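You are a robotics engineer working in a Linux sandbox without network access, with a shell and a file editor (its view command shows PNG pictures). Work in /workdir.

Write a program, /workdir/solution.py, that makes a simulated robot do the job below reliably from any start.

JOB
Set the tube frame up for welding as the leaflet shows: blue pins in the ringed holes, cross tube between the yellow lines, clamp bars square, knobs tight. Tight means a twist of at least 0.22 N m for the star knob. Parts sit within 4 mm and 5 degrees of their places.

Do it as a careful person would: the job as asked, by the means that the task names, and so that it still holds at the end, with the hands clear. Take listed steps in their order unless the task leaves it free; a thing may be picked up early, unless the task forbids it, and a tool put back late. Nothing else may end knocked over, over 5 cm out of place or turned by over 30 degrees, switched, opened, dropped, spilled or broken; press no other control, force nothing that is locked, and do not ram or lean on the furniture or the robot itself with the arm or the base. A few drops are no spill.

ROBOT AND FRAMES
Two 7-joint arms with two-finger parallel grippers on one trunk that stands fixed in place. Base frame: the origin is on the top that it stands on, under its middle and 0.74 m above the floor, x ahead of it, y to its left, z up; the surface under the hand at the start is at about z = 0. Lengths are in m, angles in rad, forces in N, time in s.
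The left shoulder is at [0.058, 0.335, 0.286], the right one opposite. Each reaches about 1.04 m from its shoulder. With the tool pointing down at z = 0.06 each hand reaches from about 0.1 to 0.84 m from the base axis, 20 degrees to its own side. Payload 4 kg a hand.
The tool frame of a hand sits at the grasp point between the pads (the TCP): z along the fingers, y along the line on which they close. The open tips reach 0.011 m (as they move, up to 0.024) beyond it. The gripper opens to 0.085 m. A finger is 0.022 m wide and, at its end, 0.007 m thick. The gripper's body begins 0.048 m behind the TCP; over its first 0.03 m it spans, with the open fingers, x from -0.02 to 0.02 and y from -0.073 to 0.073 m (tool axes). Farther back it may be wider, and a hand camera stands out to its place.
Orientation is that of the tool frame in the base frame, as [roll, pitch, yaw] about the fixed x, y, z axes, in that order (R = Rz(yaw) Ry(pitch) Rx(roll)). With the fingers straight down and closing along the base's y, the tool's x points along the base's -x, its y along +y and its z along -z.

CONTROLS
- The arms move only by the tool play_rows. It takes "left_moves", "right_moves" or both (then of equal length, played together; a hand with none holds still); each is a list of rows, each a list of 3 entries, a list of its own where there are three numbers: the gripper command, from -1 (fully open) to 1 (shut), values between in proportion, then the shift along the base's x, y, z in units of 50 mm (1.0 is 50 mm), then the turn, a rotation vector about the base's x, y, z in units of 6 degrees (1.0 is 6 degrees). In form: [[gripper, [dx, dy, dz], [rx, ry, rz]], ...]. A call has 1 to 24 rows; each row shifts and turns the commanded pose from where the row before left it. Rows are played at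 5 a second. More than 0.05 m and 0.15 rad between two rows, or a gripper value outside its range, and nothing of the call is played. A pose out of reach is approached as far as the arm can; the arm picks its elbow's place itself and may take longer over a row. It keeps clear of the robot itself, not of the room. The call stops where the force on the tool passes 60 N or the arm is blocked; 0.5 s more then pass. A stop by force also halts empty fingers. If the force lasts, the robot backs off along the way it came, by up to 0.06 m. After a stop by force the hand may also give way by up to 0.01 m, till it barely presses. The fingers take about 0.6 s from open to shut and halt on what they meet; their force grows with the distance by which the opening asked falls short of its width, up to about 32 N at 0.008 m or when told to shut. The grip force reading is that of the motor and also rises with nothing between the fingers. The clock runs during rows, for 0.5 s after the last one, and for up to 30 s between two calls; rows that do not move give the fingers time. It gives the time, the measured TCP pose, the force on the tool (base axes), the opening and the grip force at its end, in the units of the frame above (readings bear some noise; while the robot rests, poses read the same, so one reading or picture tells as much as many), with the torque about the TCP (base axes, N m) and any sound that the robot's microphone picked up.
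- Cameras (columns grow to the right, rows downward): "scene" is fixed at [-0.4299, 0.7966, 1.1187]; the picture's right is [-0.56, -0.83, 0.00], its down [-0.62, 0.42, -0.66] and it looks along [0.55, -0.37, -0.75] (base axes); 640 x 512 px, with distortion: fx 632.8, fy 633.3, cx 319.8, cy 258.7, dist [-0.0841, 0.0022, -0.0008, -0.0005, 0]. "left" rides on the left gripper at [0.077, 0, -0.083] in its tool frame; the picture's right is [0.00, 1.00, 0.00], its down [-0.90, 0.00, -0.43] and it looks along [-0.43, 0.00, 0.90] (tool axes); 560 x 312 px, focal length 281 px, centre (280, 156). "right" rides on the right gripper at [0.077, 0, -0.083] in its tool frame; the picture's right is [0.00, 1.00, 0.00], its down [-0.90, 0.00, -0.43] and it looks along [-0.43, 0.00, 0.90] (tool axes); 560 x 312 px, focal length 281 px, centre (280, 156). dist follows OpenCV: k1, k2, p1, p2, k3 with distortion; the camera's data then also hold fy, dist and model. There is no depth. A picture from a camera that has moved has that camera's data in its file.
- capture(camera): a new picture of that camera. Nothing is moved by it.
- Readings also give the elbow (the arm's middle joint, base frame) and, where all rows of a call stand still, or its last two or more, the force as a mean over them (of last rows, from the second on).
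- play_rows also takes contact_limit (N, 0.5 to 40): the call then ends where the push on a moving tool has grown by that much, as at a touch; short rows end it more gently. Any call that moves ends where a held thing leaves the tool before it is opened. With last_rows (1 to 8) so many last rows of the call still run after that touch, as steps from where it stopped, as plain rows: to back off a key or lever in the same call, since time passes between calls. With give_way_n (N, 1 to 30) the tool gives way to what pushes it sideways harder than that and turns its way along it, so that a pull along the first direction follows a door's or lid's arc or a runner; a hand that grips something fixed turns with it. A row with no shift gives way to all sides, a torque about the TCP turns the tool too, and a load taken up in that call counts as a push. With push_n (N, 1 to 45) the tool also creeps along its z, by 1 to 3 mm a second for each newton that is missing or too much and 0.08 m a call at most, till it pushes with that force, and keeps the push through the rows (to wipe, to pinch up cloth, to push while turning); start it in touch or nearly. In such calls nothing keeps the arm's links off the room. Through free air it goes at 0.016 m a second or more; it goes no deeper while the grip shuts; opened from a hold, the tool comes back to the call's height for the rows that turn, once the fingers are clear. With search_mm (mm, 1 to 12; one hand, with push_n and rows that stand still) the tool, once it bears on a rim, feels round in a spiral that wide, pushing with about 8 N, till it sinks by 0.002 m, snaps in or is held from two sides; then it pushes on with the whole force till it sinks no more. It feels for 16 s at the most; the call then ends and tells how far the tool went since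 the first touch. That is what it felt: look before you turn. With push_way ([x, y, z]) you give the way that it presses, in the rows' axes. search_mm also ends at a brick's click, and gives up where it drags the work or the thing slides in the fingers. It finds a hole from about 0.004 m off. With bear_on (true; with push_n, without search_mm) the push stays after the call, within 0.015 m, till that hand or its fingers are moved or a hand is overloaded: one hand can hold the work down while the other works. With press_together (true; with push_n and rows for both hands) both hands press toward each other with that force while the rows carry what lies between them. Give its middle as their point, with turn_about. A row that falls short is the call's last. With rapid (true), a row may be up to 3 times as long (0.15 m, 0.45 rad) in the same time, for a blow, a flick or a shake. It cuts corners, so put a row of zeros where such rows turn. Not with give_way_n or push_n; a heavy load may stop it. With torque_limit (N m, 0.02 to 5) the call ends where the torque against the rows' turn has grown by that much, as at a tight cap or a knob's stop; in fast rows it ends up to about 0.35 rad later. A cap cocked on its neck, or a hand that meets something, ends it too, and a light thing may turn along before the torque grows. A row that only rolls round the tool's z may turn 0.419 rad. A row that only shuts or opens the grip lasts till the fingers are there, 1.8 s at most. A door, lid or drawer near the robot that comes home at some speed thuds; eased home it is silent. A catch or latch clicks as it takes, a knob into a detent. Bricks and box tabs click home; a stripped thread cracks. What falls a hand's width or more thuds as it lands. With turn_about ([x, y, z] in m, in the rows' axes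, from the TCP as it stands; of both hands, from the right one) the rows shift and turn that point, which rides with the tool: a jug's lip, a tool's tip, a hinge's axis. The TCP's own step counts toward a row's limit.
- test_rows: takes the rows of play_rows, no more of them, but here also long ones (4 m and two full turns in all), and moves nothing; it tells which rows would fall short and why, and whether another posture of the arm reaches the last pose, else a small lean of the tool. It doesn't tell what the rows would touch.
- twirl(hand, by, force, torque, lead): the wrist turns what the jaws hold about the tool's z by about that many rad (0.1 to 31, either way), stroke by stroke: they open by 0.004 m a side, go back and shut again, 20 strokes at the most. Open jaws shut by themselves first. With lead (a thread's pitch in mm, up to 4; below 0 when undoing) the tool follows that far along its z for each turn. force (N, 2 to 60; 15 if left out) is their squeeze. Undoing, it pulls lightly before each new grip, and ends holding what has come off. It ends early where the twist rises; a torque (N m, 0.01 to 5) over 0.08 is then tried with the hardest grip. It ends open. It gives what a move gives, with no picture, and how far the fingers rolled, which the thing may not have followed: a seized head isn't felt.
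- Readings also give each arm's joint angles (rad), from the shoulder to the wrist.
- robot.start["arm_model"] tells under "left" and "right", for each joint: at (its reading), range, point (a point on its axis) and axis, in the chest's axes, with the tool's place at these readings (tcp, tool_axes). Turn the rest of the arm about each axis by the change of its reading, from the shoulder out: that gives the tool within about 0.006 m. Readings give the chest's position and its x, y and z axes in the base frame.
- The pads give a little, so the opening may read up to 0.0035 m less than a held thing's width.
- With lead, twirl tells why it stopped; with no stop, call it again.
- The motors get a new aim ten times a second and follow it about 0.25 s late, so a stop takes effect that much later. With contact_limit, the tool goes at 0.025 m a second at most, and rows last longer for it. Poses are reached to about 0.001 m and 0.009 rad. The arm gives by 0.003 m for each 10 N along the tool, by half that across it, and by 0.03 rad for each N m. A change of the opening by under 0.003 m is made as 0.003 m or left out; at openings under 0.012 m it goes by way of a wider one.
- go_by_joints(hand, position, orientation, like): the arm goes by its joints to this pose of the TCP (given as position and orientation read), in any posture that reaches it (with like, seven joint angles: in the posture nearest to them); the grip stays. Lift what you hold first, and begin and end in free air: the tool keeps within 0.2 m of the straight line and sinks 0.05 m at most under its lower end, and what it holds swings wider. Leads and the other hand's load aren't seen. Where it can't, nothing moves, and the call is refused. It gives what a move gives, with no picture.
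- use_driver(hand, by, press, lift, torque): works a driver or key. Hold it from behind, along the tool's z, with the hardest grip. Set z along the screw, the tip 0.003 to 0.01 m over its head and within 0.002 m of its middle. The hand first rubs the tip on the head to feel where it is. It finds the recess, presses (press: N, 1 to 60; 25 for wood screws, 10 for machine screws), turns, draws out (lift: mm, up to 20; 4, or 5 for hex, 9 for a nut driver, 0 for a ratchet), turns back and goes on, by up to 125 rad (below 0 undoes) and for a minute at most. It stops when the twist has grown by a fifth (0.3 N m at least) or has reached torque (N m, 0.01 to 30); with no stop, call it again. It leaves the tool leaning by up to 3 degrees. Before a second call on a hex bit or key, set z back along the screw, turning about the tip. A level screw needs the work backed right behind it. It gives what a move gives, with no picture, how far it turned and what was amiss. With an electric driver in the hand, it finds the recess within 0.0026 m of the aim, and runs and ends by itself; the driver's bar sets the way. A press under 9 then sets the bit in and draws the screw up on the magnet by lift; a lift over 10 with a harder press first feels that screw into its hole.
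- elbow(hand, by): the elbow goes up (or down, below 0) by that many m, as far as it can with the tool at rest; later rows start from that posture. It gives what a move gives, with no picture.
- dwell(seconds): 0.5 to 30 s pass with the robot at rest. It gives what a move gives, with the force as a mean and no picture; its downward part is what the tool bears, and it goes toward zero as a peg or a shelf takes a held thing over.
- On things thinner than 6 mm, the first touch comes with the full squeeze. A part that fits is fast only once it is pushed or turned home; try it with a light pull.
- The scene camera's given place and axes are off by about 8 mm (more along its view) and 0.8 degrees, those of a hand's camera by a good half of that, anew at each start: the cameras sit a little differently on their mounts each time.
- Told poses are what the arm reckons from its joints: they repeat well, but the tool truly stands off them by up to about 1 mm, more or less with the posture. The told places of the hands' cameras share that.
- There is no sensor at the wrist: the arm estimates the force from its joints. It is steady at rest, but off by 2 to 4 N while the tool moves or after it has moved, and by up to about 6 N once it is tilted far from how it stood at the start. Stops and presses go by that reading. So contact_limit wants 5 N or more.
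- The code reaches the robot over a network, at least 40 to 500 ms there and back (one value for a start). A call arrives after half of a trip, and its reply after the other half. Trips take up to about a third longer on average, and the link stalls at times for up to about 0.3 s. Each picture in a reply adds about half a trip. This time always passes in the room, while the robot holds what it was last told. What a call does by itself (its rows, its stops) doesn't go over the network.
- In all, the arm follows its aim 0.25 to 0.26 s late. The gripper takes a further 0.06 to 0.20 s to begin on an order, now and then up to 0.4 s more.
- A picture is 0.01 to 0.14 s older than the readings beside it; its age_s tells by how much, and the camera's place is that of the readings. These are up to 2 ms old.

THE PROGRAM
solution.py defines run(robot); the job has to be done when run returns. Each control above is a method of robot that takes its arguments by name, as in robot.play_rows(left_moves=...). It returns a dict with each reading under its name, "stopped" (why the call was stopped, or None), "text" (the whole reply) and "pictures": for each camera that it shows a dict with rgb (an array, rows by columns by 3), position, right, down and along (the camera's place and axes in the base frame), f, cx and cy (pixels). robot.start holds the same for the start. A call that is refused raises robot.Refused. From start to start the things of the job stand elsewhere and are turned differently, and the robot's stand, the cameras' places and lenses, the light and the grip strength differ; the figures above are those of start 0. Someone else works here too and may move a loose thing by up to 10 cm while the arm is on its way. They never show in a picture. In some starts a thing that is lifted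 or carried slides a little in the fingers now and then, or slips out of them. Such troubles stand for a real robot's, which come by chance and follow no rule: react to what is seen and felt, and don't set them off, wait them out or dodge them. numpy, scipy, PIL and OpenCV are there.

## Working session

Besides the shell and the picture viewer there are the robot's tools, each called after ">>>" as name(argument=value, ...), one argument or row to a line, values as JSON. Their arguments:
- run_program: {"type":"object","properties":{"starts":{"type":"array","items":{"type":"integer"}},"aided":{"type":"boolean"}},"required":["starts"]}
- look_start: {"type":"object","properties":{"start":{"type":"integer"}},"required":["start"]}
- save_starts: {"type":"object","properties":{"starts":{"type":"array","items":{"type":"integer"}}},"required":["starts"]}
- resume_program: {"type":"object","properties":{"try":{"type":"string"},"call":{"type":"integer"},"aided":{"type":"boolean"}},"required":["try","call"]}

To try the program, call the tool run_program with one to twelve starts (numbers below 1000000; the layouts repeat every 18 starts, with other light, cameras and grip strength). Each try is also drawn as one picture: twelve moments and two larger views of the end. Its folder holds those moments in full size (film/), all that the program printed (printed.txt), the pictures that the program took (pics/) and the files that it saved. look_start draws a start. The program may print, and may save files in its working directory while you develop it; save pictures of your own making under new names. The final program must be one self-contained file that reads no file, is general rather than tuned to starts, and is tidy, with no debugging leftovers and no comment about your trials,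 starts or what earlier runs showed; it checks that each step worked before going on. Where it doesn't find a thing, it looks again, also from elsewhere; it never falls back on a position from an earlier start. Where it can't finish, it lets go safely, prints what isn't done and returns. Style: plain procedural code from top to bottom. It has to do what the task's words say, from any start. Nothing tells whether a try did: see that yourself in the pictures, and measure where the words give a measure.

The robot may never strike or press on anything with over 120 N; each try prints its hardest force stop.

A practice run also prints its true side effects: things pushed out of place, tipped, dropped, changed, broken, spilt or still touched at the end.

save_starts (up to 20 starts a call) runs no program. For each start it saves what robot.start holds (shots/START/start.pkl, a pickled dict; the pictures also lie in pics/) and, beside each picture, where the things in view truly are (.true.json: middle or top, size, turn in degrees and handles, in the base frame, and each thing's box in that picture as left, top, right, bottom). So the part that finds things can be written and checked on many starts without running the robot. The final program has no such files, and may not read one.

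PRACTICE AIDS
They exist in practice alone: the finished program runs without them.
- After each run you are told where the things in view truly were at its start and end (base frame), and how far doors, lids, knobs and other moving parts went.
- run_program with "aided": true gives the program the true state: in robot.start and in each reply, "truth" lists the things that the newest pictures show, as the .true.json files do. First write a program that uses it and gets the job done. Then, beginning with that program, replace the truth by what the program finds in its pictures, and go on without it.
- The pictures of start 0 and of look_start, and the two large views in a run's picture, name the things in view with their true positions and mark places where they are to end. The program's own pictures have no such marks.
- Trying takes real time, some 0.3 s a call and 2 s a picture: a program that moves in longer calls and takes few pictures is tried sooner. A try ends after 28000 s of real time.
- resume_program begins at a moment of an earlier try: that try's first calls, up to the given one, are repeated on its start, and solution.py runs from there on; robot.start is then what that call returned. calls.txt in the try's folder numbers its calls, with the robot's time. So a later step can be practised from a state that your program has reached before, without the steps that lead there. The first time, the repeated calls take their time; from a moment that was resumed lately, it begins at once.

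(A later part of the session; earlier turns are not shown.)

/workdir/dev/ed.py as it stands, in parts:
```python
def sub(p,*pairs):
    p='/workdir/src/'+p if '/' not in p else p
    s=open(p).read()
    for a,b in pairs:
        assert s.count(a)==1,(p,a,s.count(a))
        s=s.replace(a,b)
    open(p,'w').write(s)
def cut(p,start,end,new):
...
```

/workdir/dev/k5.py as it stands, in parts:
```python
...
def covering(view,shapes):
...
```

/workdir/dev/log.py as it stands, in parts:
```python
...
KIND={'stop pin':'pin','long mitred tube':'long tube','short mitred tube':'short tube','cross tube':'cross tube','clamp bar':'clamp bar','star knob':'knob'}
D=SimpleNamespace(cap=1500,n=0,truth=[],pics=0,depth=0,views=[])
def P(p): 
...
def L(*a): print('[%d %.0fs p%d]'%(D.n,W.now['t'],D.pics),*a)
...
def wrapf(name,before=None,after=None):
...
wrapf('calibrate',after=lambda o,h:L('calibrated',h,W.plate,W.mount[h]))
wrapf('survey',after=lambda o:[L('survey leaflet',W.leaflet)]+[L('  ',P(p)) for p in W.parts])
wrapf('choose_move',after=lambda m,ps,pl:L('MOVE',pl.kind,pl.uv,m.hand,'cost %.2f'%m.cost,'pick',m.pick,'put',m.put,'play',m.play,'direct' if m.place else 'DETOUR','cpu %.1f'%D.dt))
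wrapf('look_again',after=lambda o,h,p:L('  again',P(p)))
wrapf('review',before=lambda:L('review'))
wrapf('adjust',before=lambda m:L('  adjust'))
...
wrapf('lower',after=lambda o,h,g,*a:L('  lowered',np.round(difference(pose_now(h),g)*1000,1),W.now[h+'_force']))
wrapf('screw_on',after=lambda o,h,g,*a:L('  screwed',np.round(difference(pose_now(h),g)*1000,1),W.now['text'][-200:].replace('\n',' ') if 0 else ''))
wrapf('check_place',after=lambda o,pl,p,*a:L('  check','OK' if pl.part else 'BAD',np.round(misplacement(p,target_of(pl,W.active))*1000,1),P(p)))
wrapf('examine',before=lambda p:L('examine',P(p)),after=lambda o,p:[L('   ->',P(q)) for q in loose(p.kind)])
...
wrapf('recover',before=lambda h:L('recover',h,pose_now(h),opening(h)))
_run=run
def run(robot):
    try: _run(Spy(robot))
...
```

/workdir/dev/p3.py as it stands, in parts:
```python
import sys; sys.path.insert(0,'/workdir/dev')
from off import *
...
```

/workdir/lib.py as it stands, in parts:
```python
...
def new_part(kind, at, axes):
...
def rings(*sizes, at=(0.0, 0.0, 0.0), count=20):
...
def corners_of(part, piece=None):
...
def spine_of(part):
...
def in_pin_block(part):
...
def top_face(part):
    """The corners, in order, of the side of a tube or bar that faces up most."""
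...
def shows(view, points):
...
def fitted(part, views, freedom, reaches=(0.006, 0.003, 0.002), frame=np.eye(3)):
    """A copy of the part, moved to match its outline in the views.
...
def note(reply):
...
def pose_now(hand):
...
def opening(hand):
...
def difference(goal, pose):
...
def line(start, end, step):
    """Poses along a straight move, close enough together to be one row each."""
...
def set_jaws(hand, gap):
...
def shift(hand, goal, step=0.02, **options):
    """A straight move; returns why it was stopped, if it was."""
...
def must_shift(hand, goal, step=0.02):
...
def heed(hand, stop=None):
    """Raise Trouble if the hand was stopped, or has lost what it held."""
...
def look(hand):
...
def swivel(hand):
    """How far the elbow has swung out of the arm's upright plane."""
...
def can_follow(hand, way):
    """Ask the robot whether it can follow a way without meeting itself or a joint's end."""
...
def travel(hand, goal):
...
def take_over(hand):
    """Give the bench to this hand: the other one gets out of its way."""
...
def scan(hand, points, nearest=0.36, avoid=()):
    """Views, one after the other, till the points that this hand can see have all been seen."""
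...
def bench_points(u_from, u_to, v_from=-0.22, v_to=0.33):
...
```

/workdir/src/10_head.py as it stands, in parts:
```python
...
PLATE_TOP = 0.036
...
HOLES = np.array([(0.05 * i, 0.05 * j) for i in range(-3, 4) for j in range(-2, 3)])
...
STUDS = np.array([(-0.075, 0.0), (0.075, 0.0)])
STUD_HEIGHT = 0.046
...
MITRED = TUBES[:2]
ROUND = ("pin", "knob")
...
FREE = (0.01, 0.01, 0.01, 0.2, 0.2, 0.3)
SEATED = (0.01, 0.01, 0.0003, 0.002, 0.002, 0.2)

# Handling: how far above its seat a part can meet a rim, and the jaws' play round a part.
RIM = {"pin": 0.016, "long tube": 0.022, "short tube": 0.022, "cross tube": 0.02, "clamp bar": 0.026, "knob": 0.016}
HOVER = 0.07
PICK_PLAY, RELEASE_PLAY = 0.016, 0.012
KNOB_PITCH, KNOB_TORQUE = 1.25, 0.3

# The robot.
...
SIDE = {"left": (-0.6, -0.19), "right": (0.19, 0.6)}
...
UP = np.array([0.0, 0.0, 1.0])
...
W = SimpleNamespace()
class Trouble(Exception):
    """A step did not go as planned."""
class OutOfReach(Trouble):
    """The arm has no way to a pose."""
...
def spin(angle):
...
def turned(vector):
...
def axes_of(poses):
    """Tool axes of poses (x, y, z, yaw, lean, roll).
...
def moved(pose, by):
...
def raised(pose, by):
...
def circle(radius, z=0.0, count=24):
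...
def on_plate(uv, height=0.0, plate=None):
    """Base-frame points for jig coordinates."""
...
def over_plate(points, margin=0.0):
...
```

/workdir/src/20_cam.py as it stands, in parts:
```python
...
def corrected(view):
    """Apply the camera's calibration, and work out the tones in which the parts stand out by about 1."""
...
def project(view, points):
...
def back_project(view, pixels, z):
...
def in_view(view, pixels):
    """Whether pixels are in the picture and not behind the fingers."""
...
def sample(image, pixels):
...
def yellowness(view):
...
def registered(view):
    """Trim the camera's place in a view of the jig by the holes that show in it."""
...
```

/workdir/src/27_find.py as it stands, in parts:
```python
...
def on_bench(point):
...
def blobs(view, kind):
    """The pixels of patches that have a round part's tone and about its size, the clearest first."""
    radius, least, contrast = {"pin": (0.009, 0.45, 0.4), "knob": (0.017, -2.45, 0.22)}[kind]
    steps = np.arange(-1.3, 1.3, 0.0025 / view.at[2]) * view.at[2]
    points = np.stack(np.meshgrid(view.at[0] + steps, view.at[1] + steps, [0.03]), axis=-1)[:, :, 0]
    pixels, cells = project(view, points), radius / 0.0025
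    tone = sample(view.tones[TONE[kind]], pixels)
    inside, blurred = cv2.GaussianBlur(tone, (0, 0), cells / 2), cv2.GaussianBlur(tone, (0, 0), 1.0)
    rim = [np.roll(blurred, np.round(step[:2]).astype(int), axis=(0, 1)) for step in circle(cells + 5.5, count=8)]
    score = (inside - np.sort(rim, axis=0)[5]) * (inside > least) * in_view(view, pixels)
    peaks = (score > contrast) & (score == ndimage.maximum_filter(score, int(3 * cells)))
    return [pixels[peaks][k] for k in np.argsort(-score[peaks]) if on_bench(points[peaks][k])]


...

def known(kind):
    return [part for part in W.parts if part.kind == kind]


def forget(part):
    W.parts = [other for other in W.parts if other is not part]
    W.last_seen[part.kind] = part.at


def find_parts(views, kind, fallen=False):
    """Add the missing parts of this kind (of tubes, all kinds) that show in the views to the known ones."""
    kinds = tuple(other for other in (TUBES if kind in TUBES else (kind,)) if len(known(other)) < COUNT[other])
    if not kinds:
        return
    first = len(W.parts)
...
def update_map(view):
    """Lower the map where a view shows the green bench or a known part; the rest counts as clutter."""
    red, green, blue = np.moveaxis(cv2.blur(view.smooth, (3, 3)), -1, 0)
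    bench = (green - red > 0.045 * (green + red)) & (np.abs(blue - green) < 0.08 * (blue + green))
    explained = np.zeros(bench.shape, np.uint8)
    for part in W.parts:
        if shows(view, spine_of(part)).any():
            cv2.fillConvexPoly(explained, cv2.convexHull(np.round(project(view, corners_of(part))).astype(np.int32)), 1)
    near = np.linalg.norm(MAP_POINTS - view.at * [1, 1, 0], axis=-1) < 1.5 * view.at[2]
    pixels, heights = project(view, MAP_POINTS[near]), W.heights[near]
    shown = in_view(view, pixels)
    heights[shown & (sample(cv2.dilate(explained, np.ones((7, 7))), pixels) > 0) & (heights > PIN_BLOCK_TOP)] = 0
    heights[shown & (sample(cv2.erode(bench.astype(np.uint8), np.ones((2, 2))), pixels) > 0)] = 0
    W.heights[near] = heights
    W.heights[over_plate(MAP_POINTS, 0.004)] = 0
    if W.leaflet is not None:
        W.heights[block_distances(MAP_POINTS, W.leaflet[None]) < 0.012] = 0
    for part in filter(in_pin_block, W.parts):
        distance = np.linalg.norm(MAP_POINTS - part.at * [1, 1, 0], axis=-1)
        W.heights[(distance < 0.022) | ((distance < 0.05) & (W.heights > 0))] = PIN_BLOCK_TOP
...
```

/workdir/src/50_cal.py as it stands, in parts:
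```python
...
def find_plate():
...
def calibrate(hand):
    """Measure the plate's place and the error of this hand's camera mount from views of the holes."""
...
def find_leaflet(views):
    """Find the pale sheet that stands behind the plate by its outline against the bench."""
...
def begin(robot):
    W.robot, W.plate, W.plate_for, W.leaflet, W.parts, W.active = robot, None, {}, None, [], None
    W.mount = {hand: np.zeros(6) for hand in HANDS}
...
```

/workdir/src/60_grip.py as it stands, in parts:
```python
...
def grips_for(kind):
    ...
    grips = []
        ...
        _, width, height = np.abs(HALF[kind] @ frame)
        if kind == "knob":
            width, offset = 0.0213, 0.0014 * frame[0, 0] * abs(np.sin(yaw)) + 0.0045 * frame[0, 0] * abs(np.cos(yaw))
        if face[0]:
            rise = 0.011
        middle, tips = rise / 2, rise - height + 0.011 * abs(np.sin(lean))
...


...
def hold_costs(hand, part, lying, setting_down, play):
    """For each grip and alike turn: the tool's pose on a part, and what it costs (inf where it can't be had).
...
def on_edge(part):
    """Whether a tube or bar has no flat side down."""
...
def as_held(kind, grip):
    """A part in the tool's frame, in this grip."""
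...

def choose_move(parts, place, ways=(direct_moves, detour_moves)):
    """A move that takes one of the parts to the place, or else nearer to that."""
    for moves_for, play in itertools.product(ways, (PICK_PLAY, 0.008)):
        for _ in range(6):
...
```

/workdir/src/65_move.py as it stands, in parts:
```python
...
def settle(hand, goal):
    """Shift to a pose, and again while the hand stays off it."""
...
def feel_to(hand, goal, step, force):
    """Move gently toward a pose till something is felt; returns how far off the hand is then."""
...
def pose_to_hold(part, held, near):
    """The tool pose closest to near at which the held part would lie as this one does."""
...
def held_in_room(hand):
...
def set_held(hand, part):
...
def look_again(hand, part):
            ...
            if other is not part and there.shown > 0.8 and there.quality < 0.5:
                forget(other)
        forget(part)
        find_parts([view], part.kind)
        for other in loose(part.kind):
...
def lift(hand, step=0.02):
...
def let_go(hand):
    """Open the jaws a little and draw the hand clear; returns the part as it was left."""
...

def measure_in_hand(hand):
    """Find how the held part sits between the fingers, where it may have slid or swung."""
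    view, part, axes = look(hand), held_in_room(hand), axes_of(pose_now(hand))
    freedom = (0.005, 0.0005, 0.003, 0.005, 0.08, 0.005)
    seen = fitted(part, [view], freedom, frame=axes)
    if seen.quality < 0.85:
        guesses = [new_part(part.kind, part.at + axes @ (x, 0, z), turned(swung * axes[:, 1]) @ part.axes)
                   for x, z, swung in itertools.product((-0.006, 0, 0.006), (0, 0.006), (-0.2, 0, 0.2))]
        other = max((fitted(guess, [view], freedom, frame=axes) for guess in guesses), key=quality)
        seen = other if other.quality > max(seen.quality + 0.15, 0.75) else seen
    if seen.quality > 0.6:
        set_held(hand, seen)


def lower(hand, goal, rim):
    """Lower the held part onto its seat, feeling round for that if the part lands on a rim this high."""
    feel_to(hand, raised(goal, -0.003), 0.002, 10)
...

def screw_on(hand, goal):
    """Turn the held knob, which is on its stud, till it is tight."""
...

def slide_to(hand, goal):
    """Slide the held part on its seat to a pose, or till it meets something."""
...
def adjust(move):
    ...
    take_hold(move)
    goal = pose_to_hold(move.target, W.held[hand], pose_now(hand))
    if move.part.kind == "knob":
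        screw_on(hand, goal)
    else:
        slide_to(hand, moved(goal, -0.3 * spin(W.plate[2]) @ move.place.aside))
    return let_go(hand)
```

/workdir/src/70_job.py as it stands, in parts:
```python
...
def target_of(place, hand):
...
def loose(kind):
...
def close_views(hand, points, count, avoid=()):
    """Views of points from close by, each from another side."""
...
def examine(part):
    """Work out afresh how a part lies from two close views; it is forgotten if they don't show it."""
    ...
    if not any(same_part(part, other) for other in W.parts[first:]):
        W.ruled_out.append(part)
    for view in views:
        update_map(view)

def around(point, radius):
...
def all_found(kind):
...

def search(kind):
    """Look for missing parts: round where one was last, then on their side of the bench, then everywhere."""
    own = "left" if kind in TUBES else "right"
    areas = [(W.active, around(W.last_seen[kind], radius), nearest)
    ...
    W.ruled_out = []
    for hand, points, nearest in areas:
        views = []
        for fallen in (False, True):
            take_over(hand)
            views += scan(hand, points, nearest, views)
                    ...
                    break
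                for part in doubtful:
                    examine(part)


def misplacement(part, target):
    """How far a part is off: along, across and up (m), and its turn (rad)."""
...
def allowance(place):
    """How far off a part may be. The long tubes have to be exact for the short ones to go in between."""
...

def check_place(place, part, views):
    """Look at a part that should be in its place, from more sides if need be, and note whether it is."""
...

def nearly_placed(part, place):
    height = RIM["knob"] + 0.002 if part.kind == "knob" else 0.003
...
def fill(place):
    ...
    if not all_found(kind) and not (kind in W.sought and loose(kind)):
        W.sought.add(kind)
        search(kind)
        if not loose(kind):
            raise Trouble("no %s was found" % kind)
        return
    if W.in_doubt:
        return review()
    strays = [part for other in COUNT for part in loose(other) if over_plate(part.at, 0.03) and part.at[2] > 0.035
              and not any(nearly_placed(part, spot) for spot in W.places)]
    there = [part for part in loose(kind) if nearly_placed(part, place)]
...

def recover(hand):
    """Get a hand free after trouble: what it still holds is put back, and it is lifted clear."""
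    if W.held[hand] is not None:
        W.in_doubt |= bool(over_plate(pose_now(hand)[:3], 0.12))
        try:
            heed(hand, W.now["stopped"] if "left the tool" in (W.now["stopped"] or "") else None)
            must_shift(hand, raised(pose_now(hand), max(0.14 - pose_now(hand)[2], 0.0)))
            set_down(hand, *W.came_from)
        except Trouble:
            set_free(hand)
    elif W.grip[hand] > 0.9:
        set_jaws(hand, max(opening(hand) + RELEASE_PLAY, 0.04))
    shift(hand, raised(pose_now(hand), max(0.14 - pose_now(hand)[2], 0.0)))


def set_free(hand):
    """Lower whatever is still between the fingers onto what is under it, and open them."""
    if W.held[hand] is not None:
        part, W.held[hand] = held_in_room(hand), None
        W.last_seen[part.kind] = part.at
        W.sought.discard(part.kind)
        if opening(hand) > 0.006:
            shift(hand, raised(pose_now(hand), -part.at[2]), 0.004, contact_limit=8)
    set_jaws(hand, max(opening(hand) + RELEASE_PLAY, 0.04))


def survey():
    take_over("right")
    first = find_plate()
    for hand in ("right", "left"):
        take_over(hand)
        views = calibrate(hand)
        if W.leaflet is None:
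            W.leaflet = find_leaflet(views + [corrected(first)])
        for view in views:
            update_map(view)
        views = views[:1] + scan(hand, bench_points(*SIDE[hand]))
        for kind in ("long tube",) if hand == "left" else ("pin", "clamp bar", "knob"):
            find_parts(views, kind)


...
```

```bash
cd /workdir && cat > /tmp/e.py <<'EOF'
import sys; sys.path.insert(0,'/workdir/dev')
from ed import *
S='/workdir/src/'
sub(S+'27_find.py',
('''    return [pixels[peaks][k] for k in np.argsort(-score[peaks]) if on_bench(points[peaks][k])]
''','''    if kind == "knob":
        peaks &= ~over_plate(points, -0.005)
    return [pixels[peaks][k] for k in np.argsort(-score[peaks]) if on_bench(points[peaks][k])]
'''),
('''def known(kind):''','''def covering(view, shapes):
    """1 where these convex shapes are in the picture."""
    mask = np.zeros(view.rgb.shape[:2], np.uint8)
    for corners in shapes:
        if shows(view, np.vstack([corners, corners.mean(axis=0)])).any():
            cv2.fillConvexPoly(mask, cv2.convexHull(np.round(project(view, corners)).astype(np.int32)), 1)
    return mask


def odd_spot(views):
    """Where on the jig the views show something dark that doesn't belong there; None if nowhere.

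    A black knob hardly stands out from the plate, but it has sharp edges and hides what is pale or red.
    """
    spots = on_plate(np.stack(np.meshgrid(np.arange(-0.18, 0.18, 0.0025), np.arange(-0.13, 0.13, 0.0025)), axis=-1), 0.018)
    shapes = ([corners_of(part) for part in W.parts] + [circle(0.0085) + hole for hole in on_plate(HOLES)]
              + [rings((0.005, 0), (0.005, STUD_HEIGHT), at=stud) for stud in on_plate(STUDS)])
    total, count = np.zeros(spots.shape[:2]), 0.3
    for view in views:
        grey, pixels = np.log(view.smooth.mean(axis=-1) + 25), project(view, spots)
        sharp = np.abs(cv2.GaussianBlur(grey, (0, 0), 0.8) - cv2.GaussianBlur(grey, (0, 0), 1.8))
        bare = over_plate(back_project(view, np.indices(grey.shape)[::-1].transpose(1, 2, 0), PLATE_TOP))
        bare &= (covering(view, shapes) == 0) & (yellowness(view) < 12) & (view.fingers == 0)
        tops = covering(view, [corners_of(part, top_face(part)) for part in W.parts if part.kind not in ROUND])
        tops &= (covering(view, [corners_of(part) for part in known("knob")]) == 0) & (view.fingers == 0)
        odd = (cv2.erode(bare.astype(np.uint8), np.ones((9, 9))) * np.clip(sharp / 0.015 - 0.7, 0, 1)
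               + cv2.erode(tops, np.ones((5, 5))) * (view.tones["dark"] > -2.2))
        total += ndimage.gaussian_filter(sample(odd.astype(np.float32), pixels) * in_view(view, pixels), 4)
        count += ndimage.gaussian_filter(1.0 * in_view(view, pixels), 4)
    score = total / count
    return spots[np.unravel_index(score.argmax(), score.shape)] if score.max() > 0.14 else None


def known(kind):'''),
('''    explained = np.zeros(bench.shape, np.uint8)
    for part in W.parts:
        if shows(view, spine_of(part)).any():
            cv2.fillConvexPoly(explained, cv2.convexHull(np.round(project(view, corners_of(part))).astype(np.int32)), 1)
''','''    explained = covering(view, [corners_of(part) for part in W.parts])
'''))
sub(S+'60_grip.py',
('''def choose_move(parts, place, ways=(direct_moves, detour_moves)):''','''def choose_move(parts, place, ways=(direct_moves, detour_moves), plays=(PICK_PLAY, 0.008)):'''),
('''itertools.product(ways, (PICK_PLAY, 0.008)):''','''itertools.product(ways, plays):'''))
cut(S+'65_move.py','def measure_in_hand(hand):','def lower(','''def measure_in_hand(hand):
    """Find how the held part sits between the fingers; if not about as it was gripped, it has slid or swung."""
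    view, part, axes = look(hand), held_in_room(hand), axes_of(pose_now(hand))
    seen = fitted(part, [view], AS_GRIPPED, frame=axes)
    slid = np.linalg.norm(seen.at - part.at) > 0.003
    if slid or seen.quality < 0.6:
        shifts = (0, -0.006, 0.006)[:1 if part.kind == "long tube" else 3]
        guesses = [new_part(part.kind, part.at + axes @ (x, 0, z), turned(swung * axes[:, 1]) @ part.axes)
                   for x, z, swung in itertools.product(shifts, (0, 0.006), (0, -0.2, 0.2))]
        other = max((fitted(guess, [view], SLID, frame=axes) for guess in guesses), key=quality)
        seen = other if other.quality > max(seen.quality + (0.05 if slid else 0.3), 0.85) else seen
    if seen.quality > 0.6:
        set_held(hand, seen)


''')
cut(S+'65_move.py','def screw_on(hand, goal):','def slide_to(','''def screw_on(hand):
    """Turn the held knob, which is on its stud, till it is tight."""
    for _ in range(7):
        stop = note(W.robot.twirl(hand=hand, by=15, lead=KNOB_PITCH, torque=KNOB_TORQUE))["stopped"]
        if stop:
            break
    W.grip[hand] = 1 - opening(hand) / 0.0425
    if "torque asked" not in (stop or ""):
        let_go(hand)
        raise Trouble("the knob did not come tight: %s" % stop)


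def set_down(hand, target, near, place=None):
    """Carry the held part to a target, lower it till it rests, and let go; returns it as it was left."""
    aside = np.zeros(3) if place is None else spin(W.plate[2]) @ place.aside
    rim = RIM[target.kind] if over_plate(target.at) or in_pin_block(target) else 0.0
    try:
        travel(hand, raised(near, HOVER))
        measure_in_hand(hand)
        goal = pose_to_hold(target, W.held[hand], near)
        if not can_follow(hand, line(pose_now(hand), goal, 0.02)):
            raise OutOfReach("the %s hand can't get down with the %s" % (hand, target.kind))
    except OutOfReach:
        W.refused[hand].append(near)
        raise
    settle(hand, raised(moved(goal, aside), max(rim + 0.006, 0.012)))
    if place is not None and place.kind == "knob":
        lower(hand, raised(goal, KNOB_THREAD), rim - KNOB_THREAD)
        screw_on(hand)
    else:
        lower(hand, raised(moved(goal, aside), -0.003 * on_edge(target)), rim)
    if aside.any():
        slide_to(hand, moved(goal, -0.3 * aside))
    return let_go(hand)


''')
sub(S+'65_move.py',('''    goal = pose_to_hold(move.target, W.held[hand], pose_now(hand))
    if move.part.kind == "knob":
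        screw_on(hand, goal)
    else:
        slide_to(''','''    if move.part.kind == "knob":
        screw_on(hand)
    else:
        goal = pose_to_hold(move.target, W.held[hand], pose_now(hand))
        slide_to('''),
('''        slide_to(hand, moved(goal, -0.3 * spin(W.plate[2]) @ move.place.aside))
    return let_go(hand)
''','''        slide_to(hand, moved(goal, -0.3 * spin(W.plate[2]) @ move.place.aside))
    return let_go(hand)


def set_free(hand):
    """Lower whatever is still between the fingers onto what is under it, and open them."""
    if W.held[hand] is not None:
        part, W.held[hand] = held_in_room(hand), None
        W.last_seen[part.kind] = part.at
        W.sought.discard(part.kind)
        if opening(hand) > 0.006:
            shift(hand, raised(pose_now(hand), -part.at[2]), 0.004, contact_limit=8)
    set_jaws(hand, max(opening(hand) + RELEASE_PLAY, 0.04))


def fish_out(spot):
    """Take a knob that lies somehow at this spot of the jig, and leave it on the bench where it shows well."""
    offsets = sorted(itertools.product((0, -0.01, 0.01), (0, -0.01, 0.01), (0, 0.008, 0.016, 0.024, 0.032)), key=np.linalg.norm)
    guesses = (new_part("knob", spot * [1, 1, 0] + (PLATE_TOP + 0.012) * UP + spin(W.plate[2]) @ offset, spin(W.plate[2]))
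               for offset in offsets)
    guess = next((guess for guess in guesses if hold_costs(W.active, guess, guess, False, WIDE_PLAY)[1].min() < 2), None)
    move = choose_move([guess] if guess else [], W.places[-1], (detour_moves,), (WIDE_PLAY,))
    hand = move.hand
    take_over(hand)
    W.refused[hand].append(move.pick)
    set_jaws(hand, W.grips["knob"].width[move.grip] + WIDE_PLAY)
    travel(hand, raised(move.pick, HOVER))
    feel_to(hand, move.pick, 0.004, 8)
    set_jaws(hand, 0.0)
    W.in_doubt, W.held[hand], W.came_from = True, as_held("knob", move.grip), None
    lift(hand, 0.012)
    travel(hand, raised(move.put, HOVER))
    set_free(hand)
    lift(hand)
'''))
sub(S+'10_head.py',('''SEATED = (0.01, 0.01, 0.0003, 0.002, 0.002, 0.2)
''','''SEATED = (0.01, 0.01, 0.0003, 0.002, 0.002, 0.2)
AS_GRIPPED = (0.005, 0.0005, 0.0002, 0.005, 0.005, 0.005)
SLID = (0.005, 0.0005, 0.003, 0.005, 0.08, 0.005)
'''),('''PICK_PLAY, RELEASE_PLAY = 0.016, 0.012
KNOB_PITCH, KNOB_TORQUE = 1.25, 0.3
''','''PICK_PLAY, RELEASE_PLAY, WIDE_PLAY = 0.016, 0.012, 0.03

# The knobs: pitch (mm), twist to tighten to (N m), and how far above its seat a knob meets the thread.
KNOB_PITCH, KNOB_TORQUE, KNOB_THREAD = 1.25, 0.3, 0.009
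'''))
sub(S+'70_job.py',
('''    W.parts = [other for other in W.parts if other is not part]
    first, seen''','''    forget(part)
    first, seen'''),
('''        W.ruled_out.append(part)
''','''        W.ruled_out.append(part)
        W.sought.discard(part.kind)
'''),
('''def search(kind):
    """Look for missing parts: round where one was last, then on their side of the bench, then everywhere."""
''','''def jig_views():
    return [registered(view) for view in scan(W.active, on_plate(HOLES, 0.02), 0.24)]


def clear_jig():
    """Look for a knob that has fallen onto the jig, and take it off; one that is on a stud stays there."""
    spot = odd_spot(review())
    views = [] if spot is None else [registered(view) for view in close_views(W.active, around(spot, 0.03), 3)]
    spot = odd_spot(views)
    if spot is None:
        return
    for place in W.places[-2:]:
        seen = seated(place, views)
        if place.part is None and seen.quality > 0.75 and np.linalg.norm((seen.at - spot)[:2]) < 0.03:
            seen.sure = True
            return W.parts.append(seen)
    fish_out(spot)


def search(kind):
    """Look for missing parts: round where one was last, then on their side of the bench, then everywhere."""
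    if kind == "knob" and kind in W.last_seen and over_plate(W.last_seen[kind], 0.07):
        clear_jig()
'''),
('''    for hand, points, nearest in areas:
        views = []
        for fallen in (False, True):
''','''    for hand, points, nearest in () if all_found(kind) else areas:
        views = []
        for fallen in (False, True):
'''),
('''                for part in doubtful:
                    examine(part)
''','''                for part in doubtful:
                    examine(part)
    W.last_seen[kind] = on_plate((0, 0))
'''))
cut(S+'70_job.py','def check_place(place, part, views):','def nearly_placed','''def seated(place, views):
    """The part that the views show in or right by a place, with how well they show it."""
    target = target_of(place, W.active)
    return max((fitted(new_part(place.kind, target.at, spin(turn) @ target.axes), views, SEATED)
                for turn in (np.arange(5) * 0.25 if place.kind == "knob" else [0.0])), key=quality)


def check_place(place, part, views):
    """Look at a part that should be in its place, from more sides if need be, and note whether it is."""
    target, limit = target_of(place, W.active), allowance(place)
    exact, own = limit[0] < 0.001, []
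    while True:
        seen = seated(place, own if exact else views + own)
        clear = seen.quality > (0.78 if exact else 0.6) and seen.shown > (0.85 if exact else 0.3)
        good = clear and (misplacement(seen, target) < limit).all()
        more = [] if good or (clear and own) or len(own) > 1 else close_views(W.active, spine_of(target), 1, own)
        if not more:
            break
        own += map(registered, more)
    part.sure, part.quality, part.shown = seen.quality > 0.78 or good, seen.quality, seen.shown
    if part.sure:
        part.at, part.axes, part.views = seen.at, seen.axes, seen.views
    place.part = part if good else None


def clamped(place):
    """Whether a tight knob holds the part of this place, so that it is not to be touched."""
    knobs = [other for other in W.places if other.kind == "knob" and other.part is not None]
    return any(place.kind in MITRED or np.allclose(place.uv, knob.uv) for knob in knobs)


def review(everything=False):
    """Make sure that what has been placed is still in place; returns the views of the jig."""
    views = jig_views()
    for place in [place for place in W.places if place.part is not None and (everything or not clamped(place))]:
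        check_place(place, place.part, views)
    W.in_doubt = False
    return views


''')
cut(S+'70_job.py','def recover(hand):',None,'''def recover(hand):
    """Get a hand free after trouble: what it still holds is put back, and it is lifted clear."""
    if W.held[hand] is not None:
        W.in_doubt |= bool(over_plate(pose_now(hand)[:3], 0.12))
        try:
            heed(hand, W.now["stopped"] if "left the tool" in (W.now["stopped"] or "") else None)
            if W.came_from is not None:
                must_shift(hand, raised(pose_now(hand), max(0.14 - pose_now(hand)[2], 0.0)))
                set_down(hand, *W.came_from)
        except Trouble as trouble:
            print("Letting go: %s." % trouble)
    if W.held[hand] is not None or W.grip[hand] > 0.9:
        set_free(hand)
    shift(hand, raised(pose_now(hand), max(0.14 - pose_now(hand)[2], 0.0)))


def attempt(step, *arguments):
    """Do a step and tell whether it went through; after trouble the hand is got free."""
    try:
        step(*arguments)
        return True
    except (Trouble, W.robot.Refused) as trouble:
        print("Trouble: %s." % trouble)
    recover(W.active)
    return False


def survey(hand):
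    """Calibrate a hand's camera, and find the parts on its side of the bench."""
    take_over(hand)
    first = [] if W.plate_for else [find_plate()]
    views = calibrate(hand)
    if W.leaflet is None:
        W.leaflet = find_leaflet(views + [corrected(view) for view in first])
    for view in views:
        update_map(view)
    views = views[:1] + scan(hand, bench_points(*SIDE[hand]))
    for kind in ("long tube",) if hand == "left" else ("pin", "clamp bar", "knob"):
        find_parts(views, kind)


def set_up():
    """Fill the places in their order, and look the jig over before each clamping step."""
    troubles, reviewed = 0, set()
    for _ in range(150):
        place = next((place for place in W.places if place.part is None), None)
        if place is None or troubles > 10 or place.tries > 12:
            return
        if place.kind in ("clamp bar", "knob") and place.kind not in reviewed:
            reviewed.add(place.kind)
            W.in_doubt = True
        if not attempt(fill, place):
            troubles += 1 if loose(place.kind) else 2
        elif place.part is not None:
            troubles = 0


def run(robot):
    begin(robot)
    if all(any(attempt(survey, hand) for _ in range(3)) for hand in ("right", "left")):
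        set_up()
        attempt(review, True)
    attempt(park, W.active)
    for place in W.places:
        if place.part is None:
            print("Not done: the %s at (%.3f, %.3f) on the jig." % (place.kind, *place.uv))
''')
sub(S+'50_cal.py',('robot, None, {}, None, [], None','robot, None, {}, None, [], "left"'))
EOF
cat dev/ed.py; python /tmp/e.py; grep -n "return review()" src/70_job.py
```

```text
def sub(p,*pairs):
    p='/workdir/src/'+p if '/' not in p else p
    s=open(p).read()
    for a,b in pairs:
        assert s.count(a)==1,(p,a,s.count(a))
        s=s.replace(a,b)
    open(p,'w').write(s)
def cut(p,start,end,new):
    p='/workdir/src/'+p if '/' not in p else p
    s=open(p).read(); assert s.count(start)==1,(start,s.count(start)); i=s.index(start); j=s.index(end,i+len(start)) if end else len(s)
    open(p,'w').write(s[:i]+new+s[j:])
189:        return review()
```

```bash
cd /workdir && cat > /tmp/e.py <<'EOF'
import sys; sys.path.insert(0,'/workdir/dev')
from ed import *
sub('70_job.py',
('''    forget(part)
    first, seen''','''    W.parts = [other for other in W.parts if other is not part]
    first, seen'''),
('''        W.ruled_out.append(part)
        W.sought.discard(part.kind)
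''','''        W.ruled_out.append(part)
        mislaid(part)
'''),
('''        W.sought.add(kind)
        search(kind)
''','''        search(kind)
        W.sought.add(kind)
'''),
('''    if W.in_doubt:
        return review()
''','''    if W.in_doubt:
        review()
        return
'''))
sub('27_find.py',('''def forget(part):
    W.parts = [other for other in W.parts if other is not part]
    W.last_seen[part.kind] = part.at
''','''def forget(part):
    W.parts = [other for other in W.parts if other is not part]


def mislaid(part):
    """Note that a part is not where it was thought to be, so that it is looked for from there on."""
    forget(part)
    W.last_seen[part.kind] = part.at
    W.sought.discard(part.kind)
'''))
sub('70_job.py',('''    W.parts = [other for other in W.parts if other is not part]
    first, seen''','''    forget(part)
    first, seen'''))
sub('65_move.py',('''                forget(other)
        forget(part)
        find_parts''','''                mislaid(other)
        mislaid(part)
        find_parts'''),
('''        W.last_seen[part.kind] = part.at
        W.sought.discard(part.kind)
''','''        mislaid(part)
'''))
sub('/workdir/dev/log.py',
("wrapf('survey',after=lambda o:[L('survey leaflet',W.leaflet)]+[L('  ',P(p)) for p in W.parts])","wrapf('survey',after=lambda o,h:h=='left' and [L('survey leaflet',W.leaflet)]+[L('  ',P(p)) for p in W.parts])"),
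("wrapf('choose_move',after=lambda m,ps,pl:","wrapf('choose_move',after=lambda m,ps,pl,*a:"),
("wrapf('review',before=lambda:L('review'))","wrapf('review',before=lambda *a:(L('review'),setattr(D,'rev',True)),after=lambda *a:setattr(D,'rev',False))\nwrapf('odd_spot',after=lambda o,v:L('odd',o,len(v)))\nwrapf('fish_out',before=lambda s:L('fish',s))\nwrapf('unwind',before=lambda h:swivel(h)>.8 and L('unwind',h))"),
("wrapf('screw_on',after=lambda o,h,g,*a:L('  screwed',np.round(difference(pose_now(h),g)*1000,1),W.now['text'][-200:].replace('\\n',' ') if 0 else ''))","wrapf('screw_on',after=lambda o,h:L('  screwed',pose_now(h)))"),
("after=lambda o,pl,p,*a:L('  check'","after=lambda o,pl,p,*a:(not D.rev or not pl.part or p.quality<.8) and L('  check'"),
("D=SimpleNamespace(cap=1500,","D=SimpleNamespace(rev=False,cap=2200,"),
("_run=run\n","""import copy,gzip
def dump(*a):
    parts=W.parts+[p for p in W.held.values() if p]+W.ruled_out
    keep=[(p,p.views) for p in parts]+[(pl.part,pl.part.views) for pl in W.places if pl.part]+([(W.came_from[0],W.came_from[0].views)] if W.came_from else [])
    for p,v in keep: p.views=[None]*len(v)
    d={k:v for k,v in vars(W).items() if k not in ('robot','grips')}; d['now']={k:v for k,v in W.now.items() if k!='pictures'}; d['truth']=D.truth
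    pickle.dump(d,gzip.open('state_%d.pkl'%D.n,'wb',1))
    for p,v in keep[::-1]: p.views=v
wrapf('fill',before=dump)
_run=run
"""))
EOF
python /tmp/e.py && dev/build.sh dev/log.py && python -c "import solution" ; rm -f joints.txt; cd dev && python p3.py | tail -12
```

```text
0.016 2
29 [ 0.02  -0.184  0.028 -1.115  0.4    0.   ] 1.08 [0.117]
58 [ 0.02  -0.184  0.028 -1.115  0.4    0.   ] 1.08 [0.117]
0.008 2
29 [ 0.02  -0.184  0.028 -1.115  0.4    0.   ] 1.08 [0.117]
58 [ 0.02  -0.184  0.028 -1.115  0.4    0.   ] 1.08 [0.117]
right [ 0.02  -0.184  0.028 -1.115  0.4    0.   ] [ 0.318  0.036  0.084 -1.001  0.4    0.   ] 1.664764801446257
True True
[-0.007  0.008  0.008  0.008  0.008]
```

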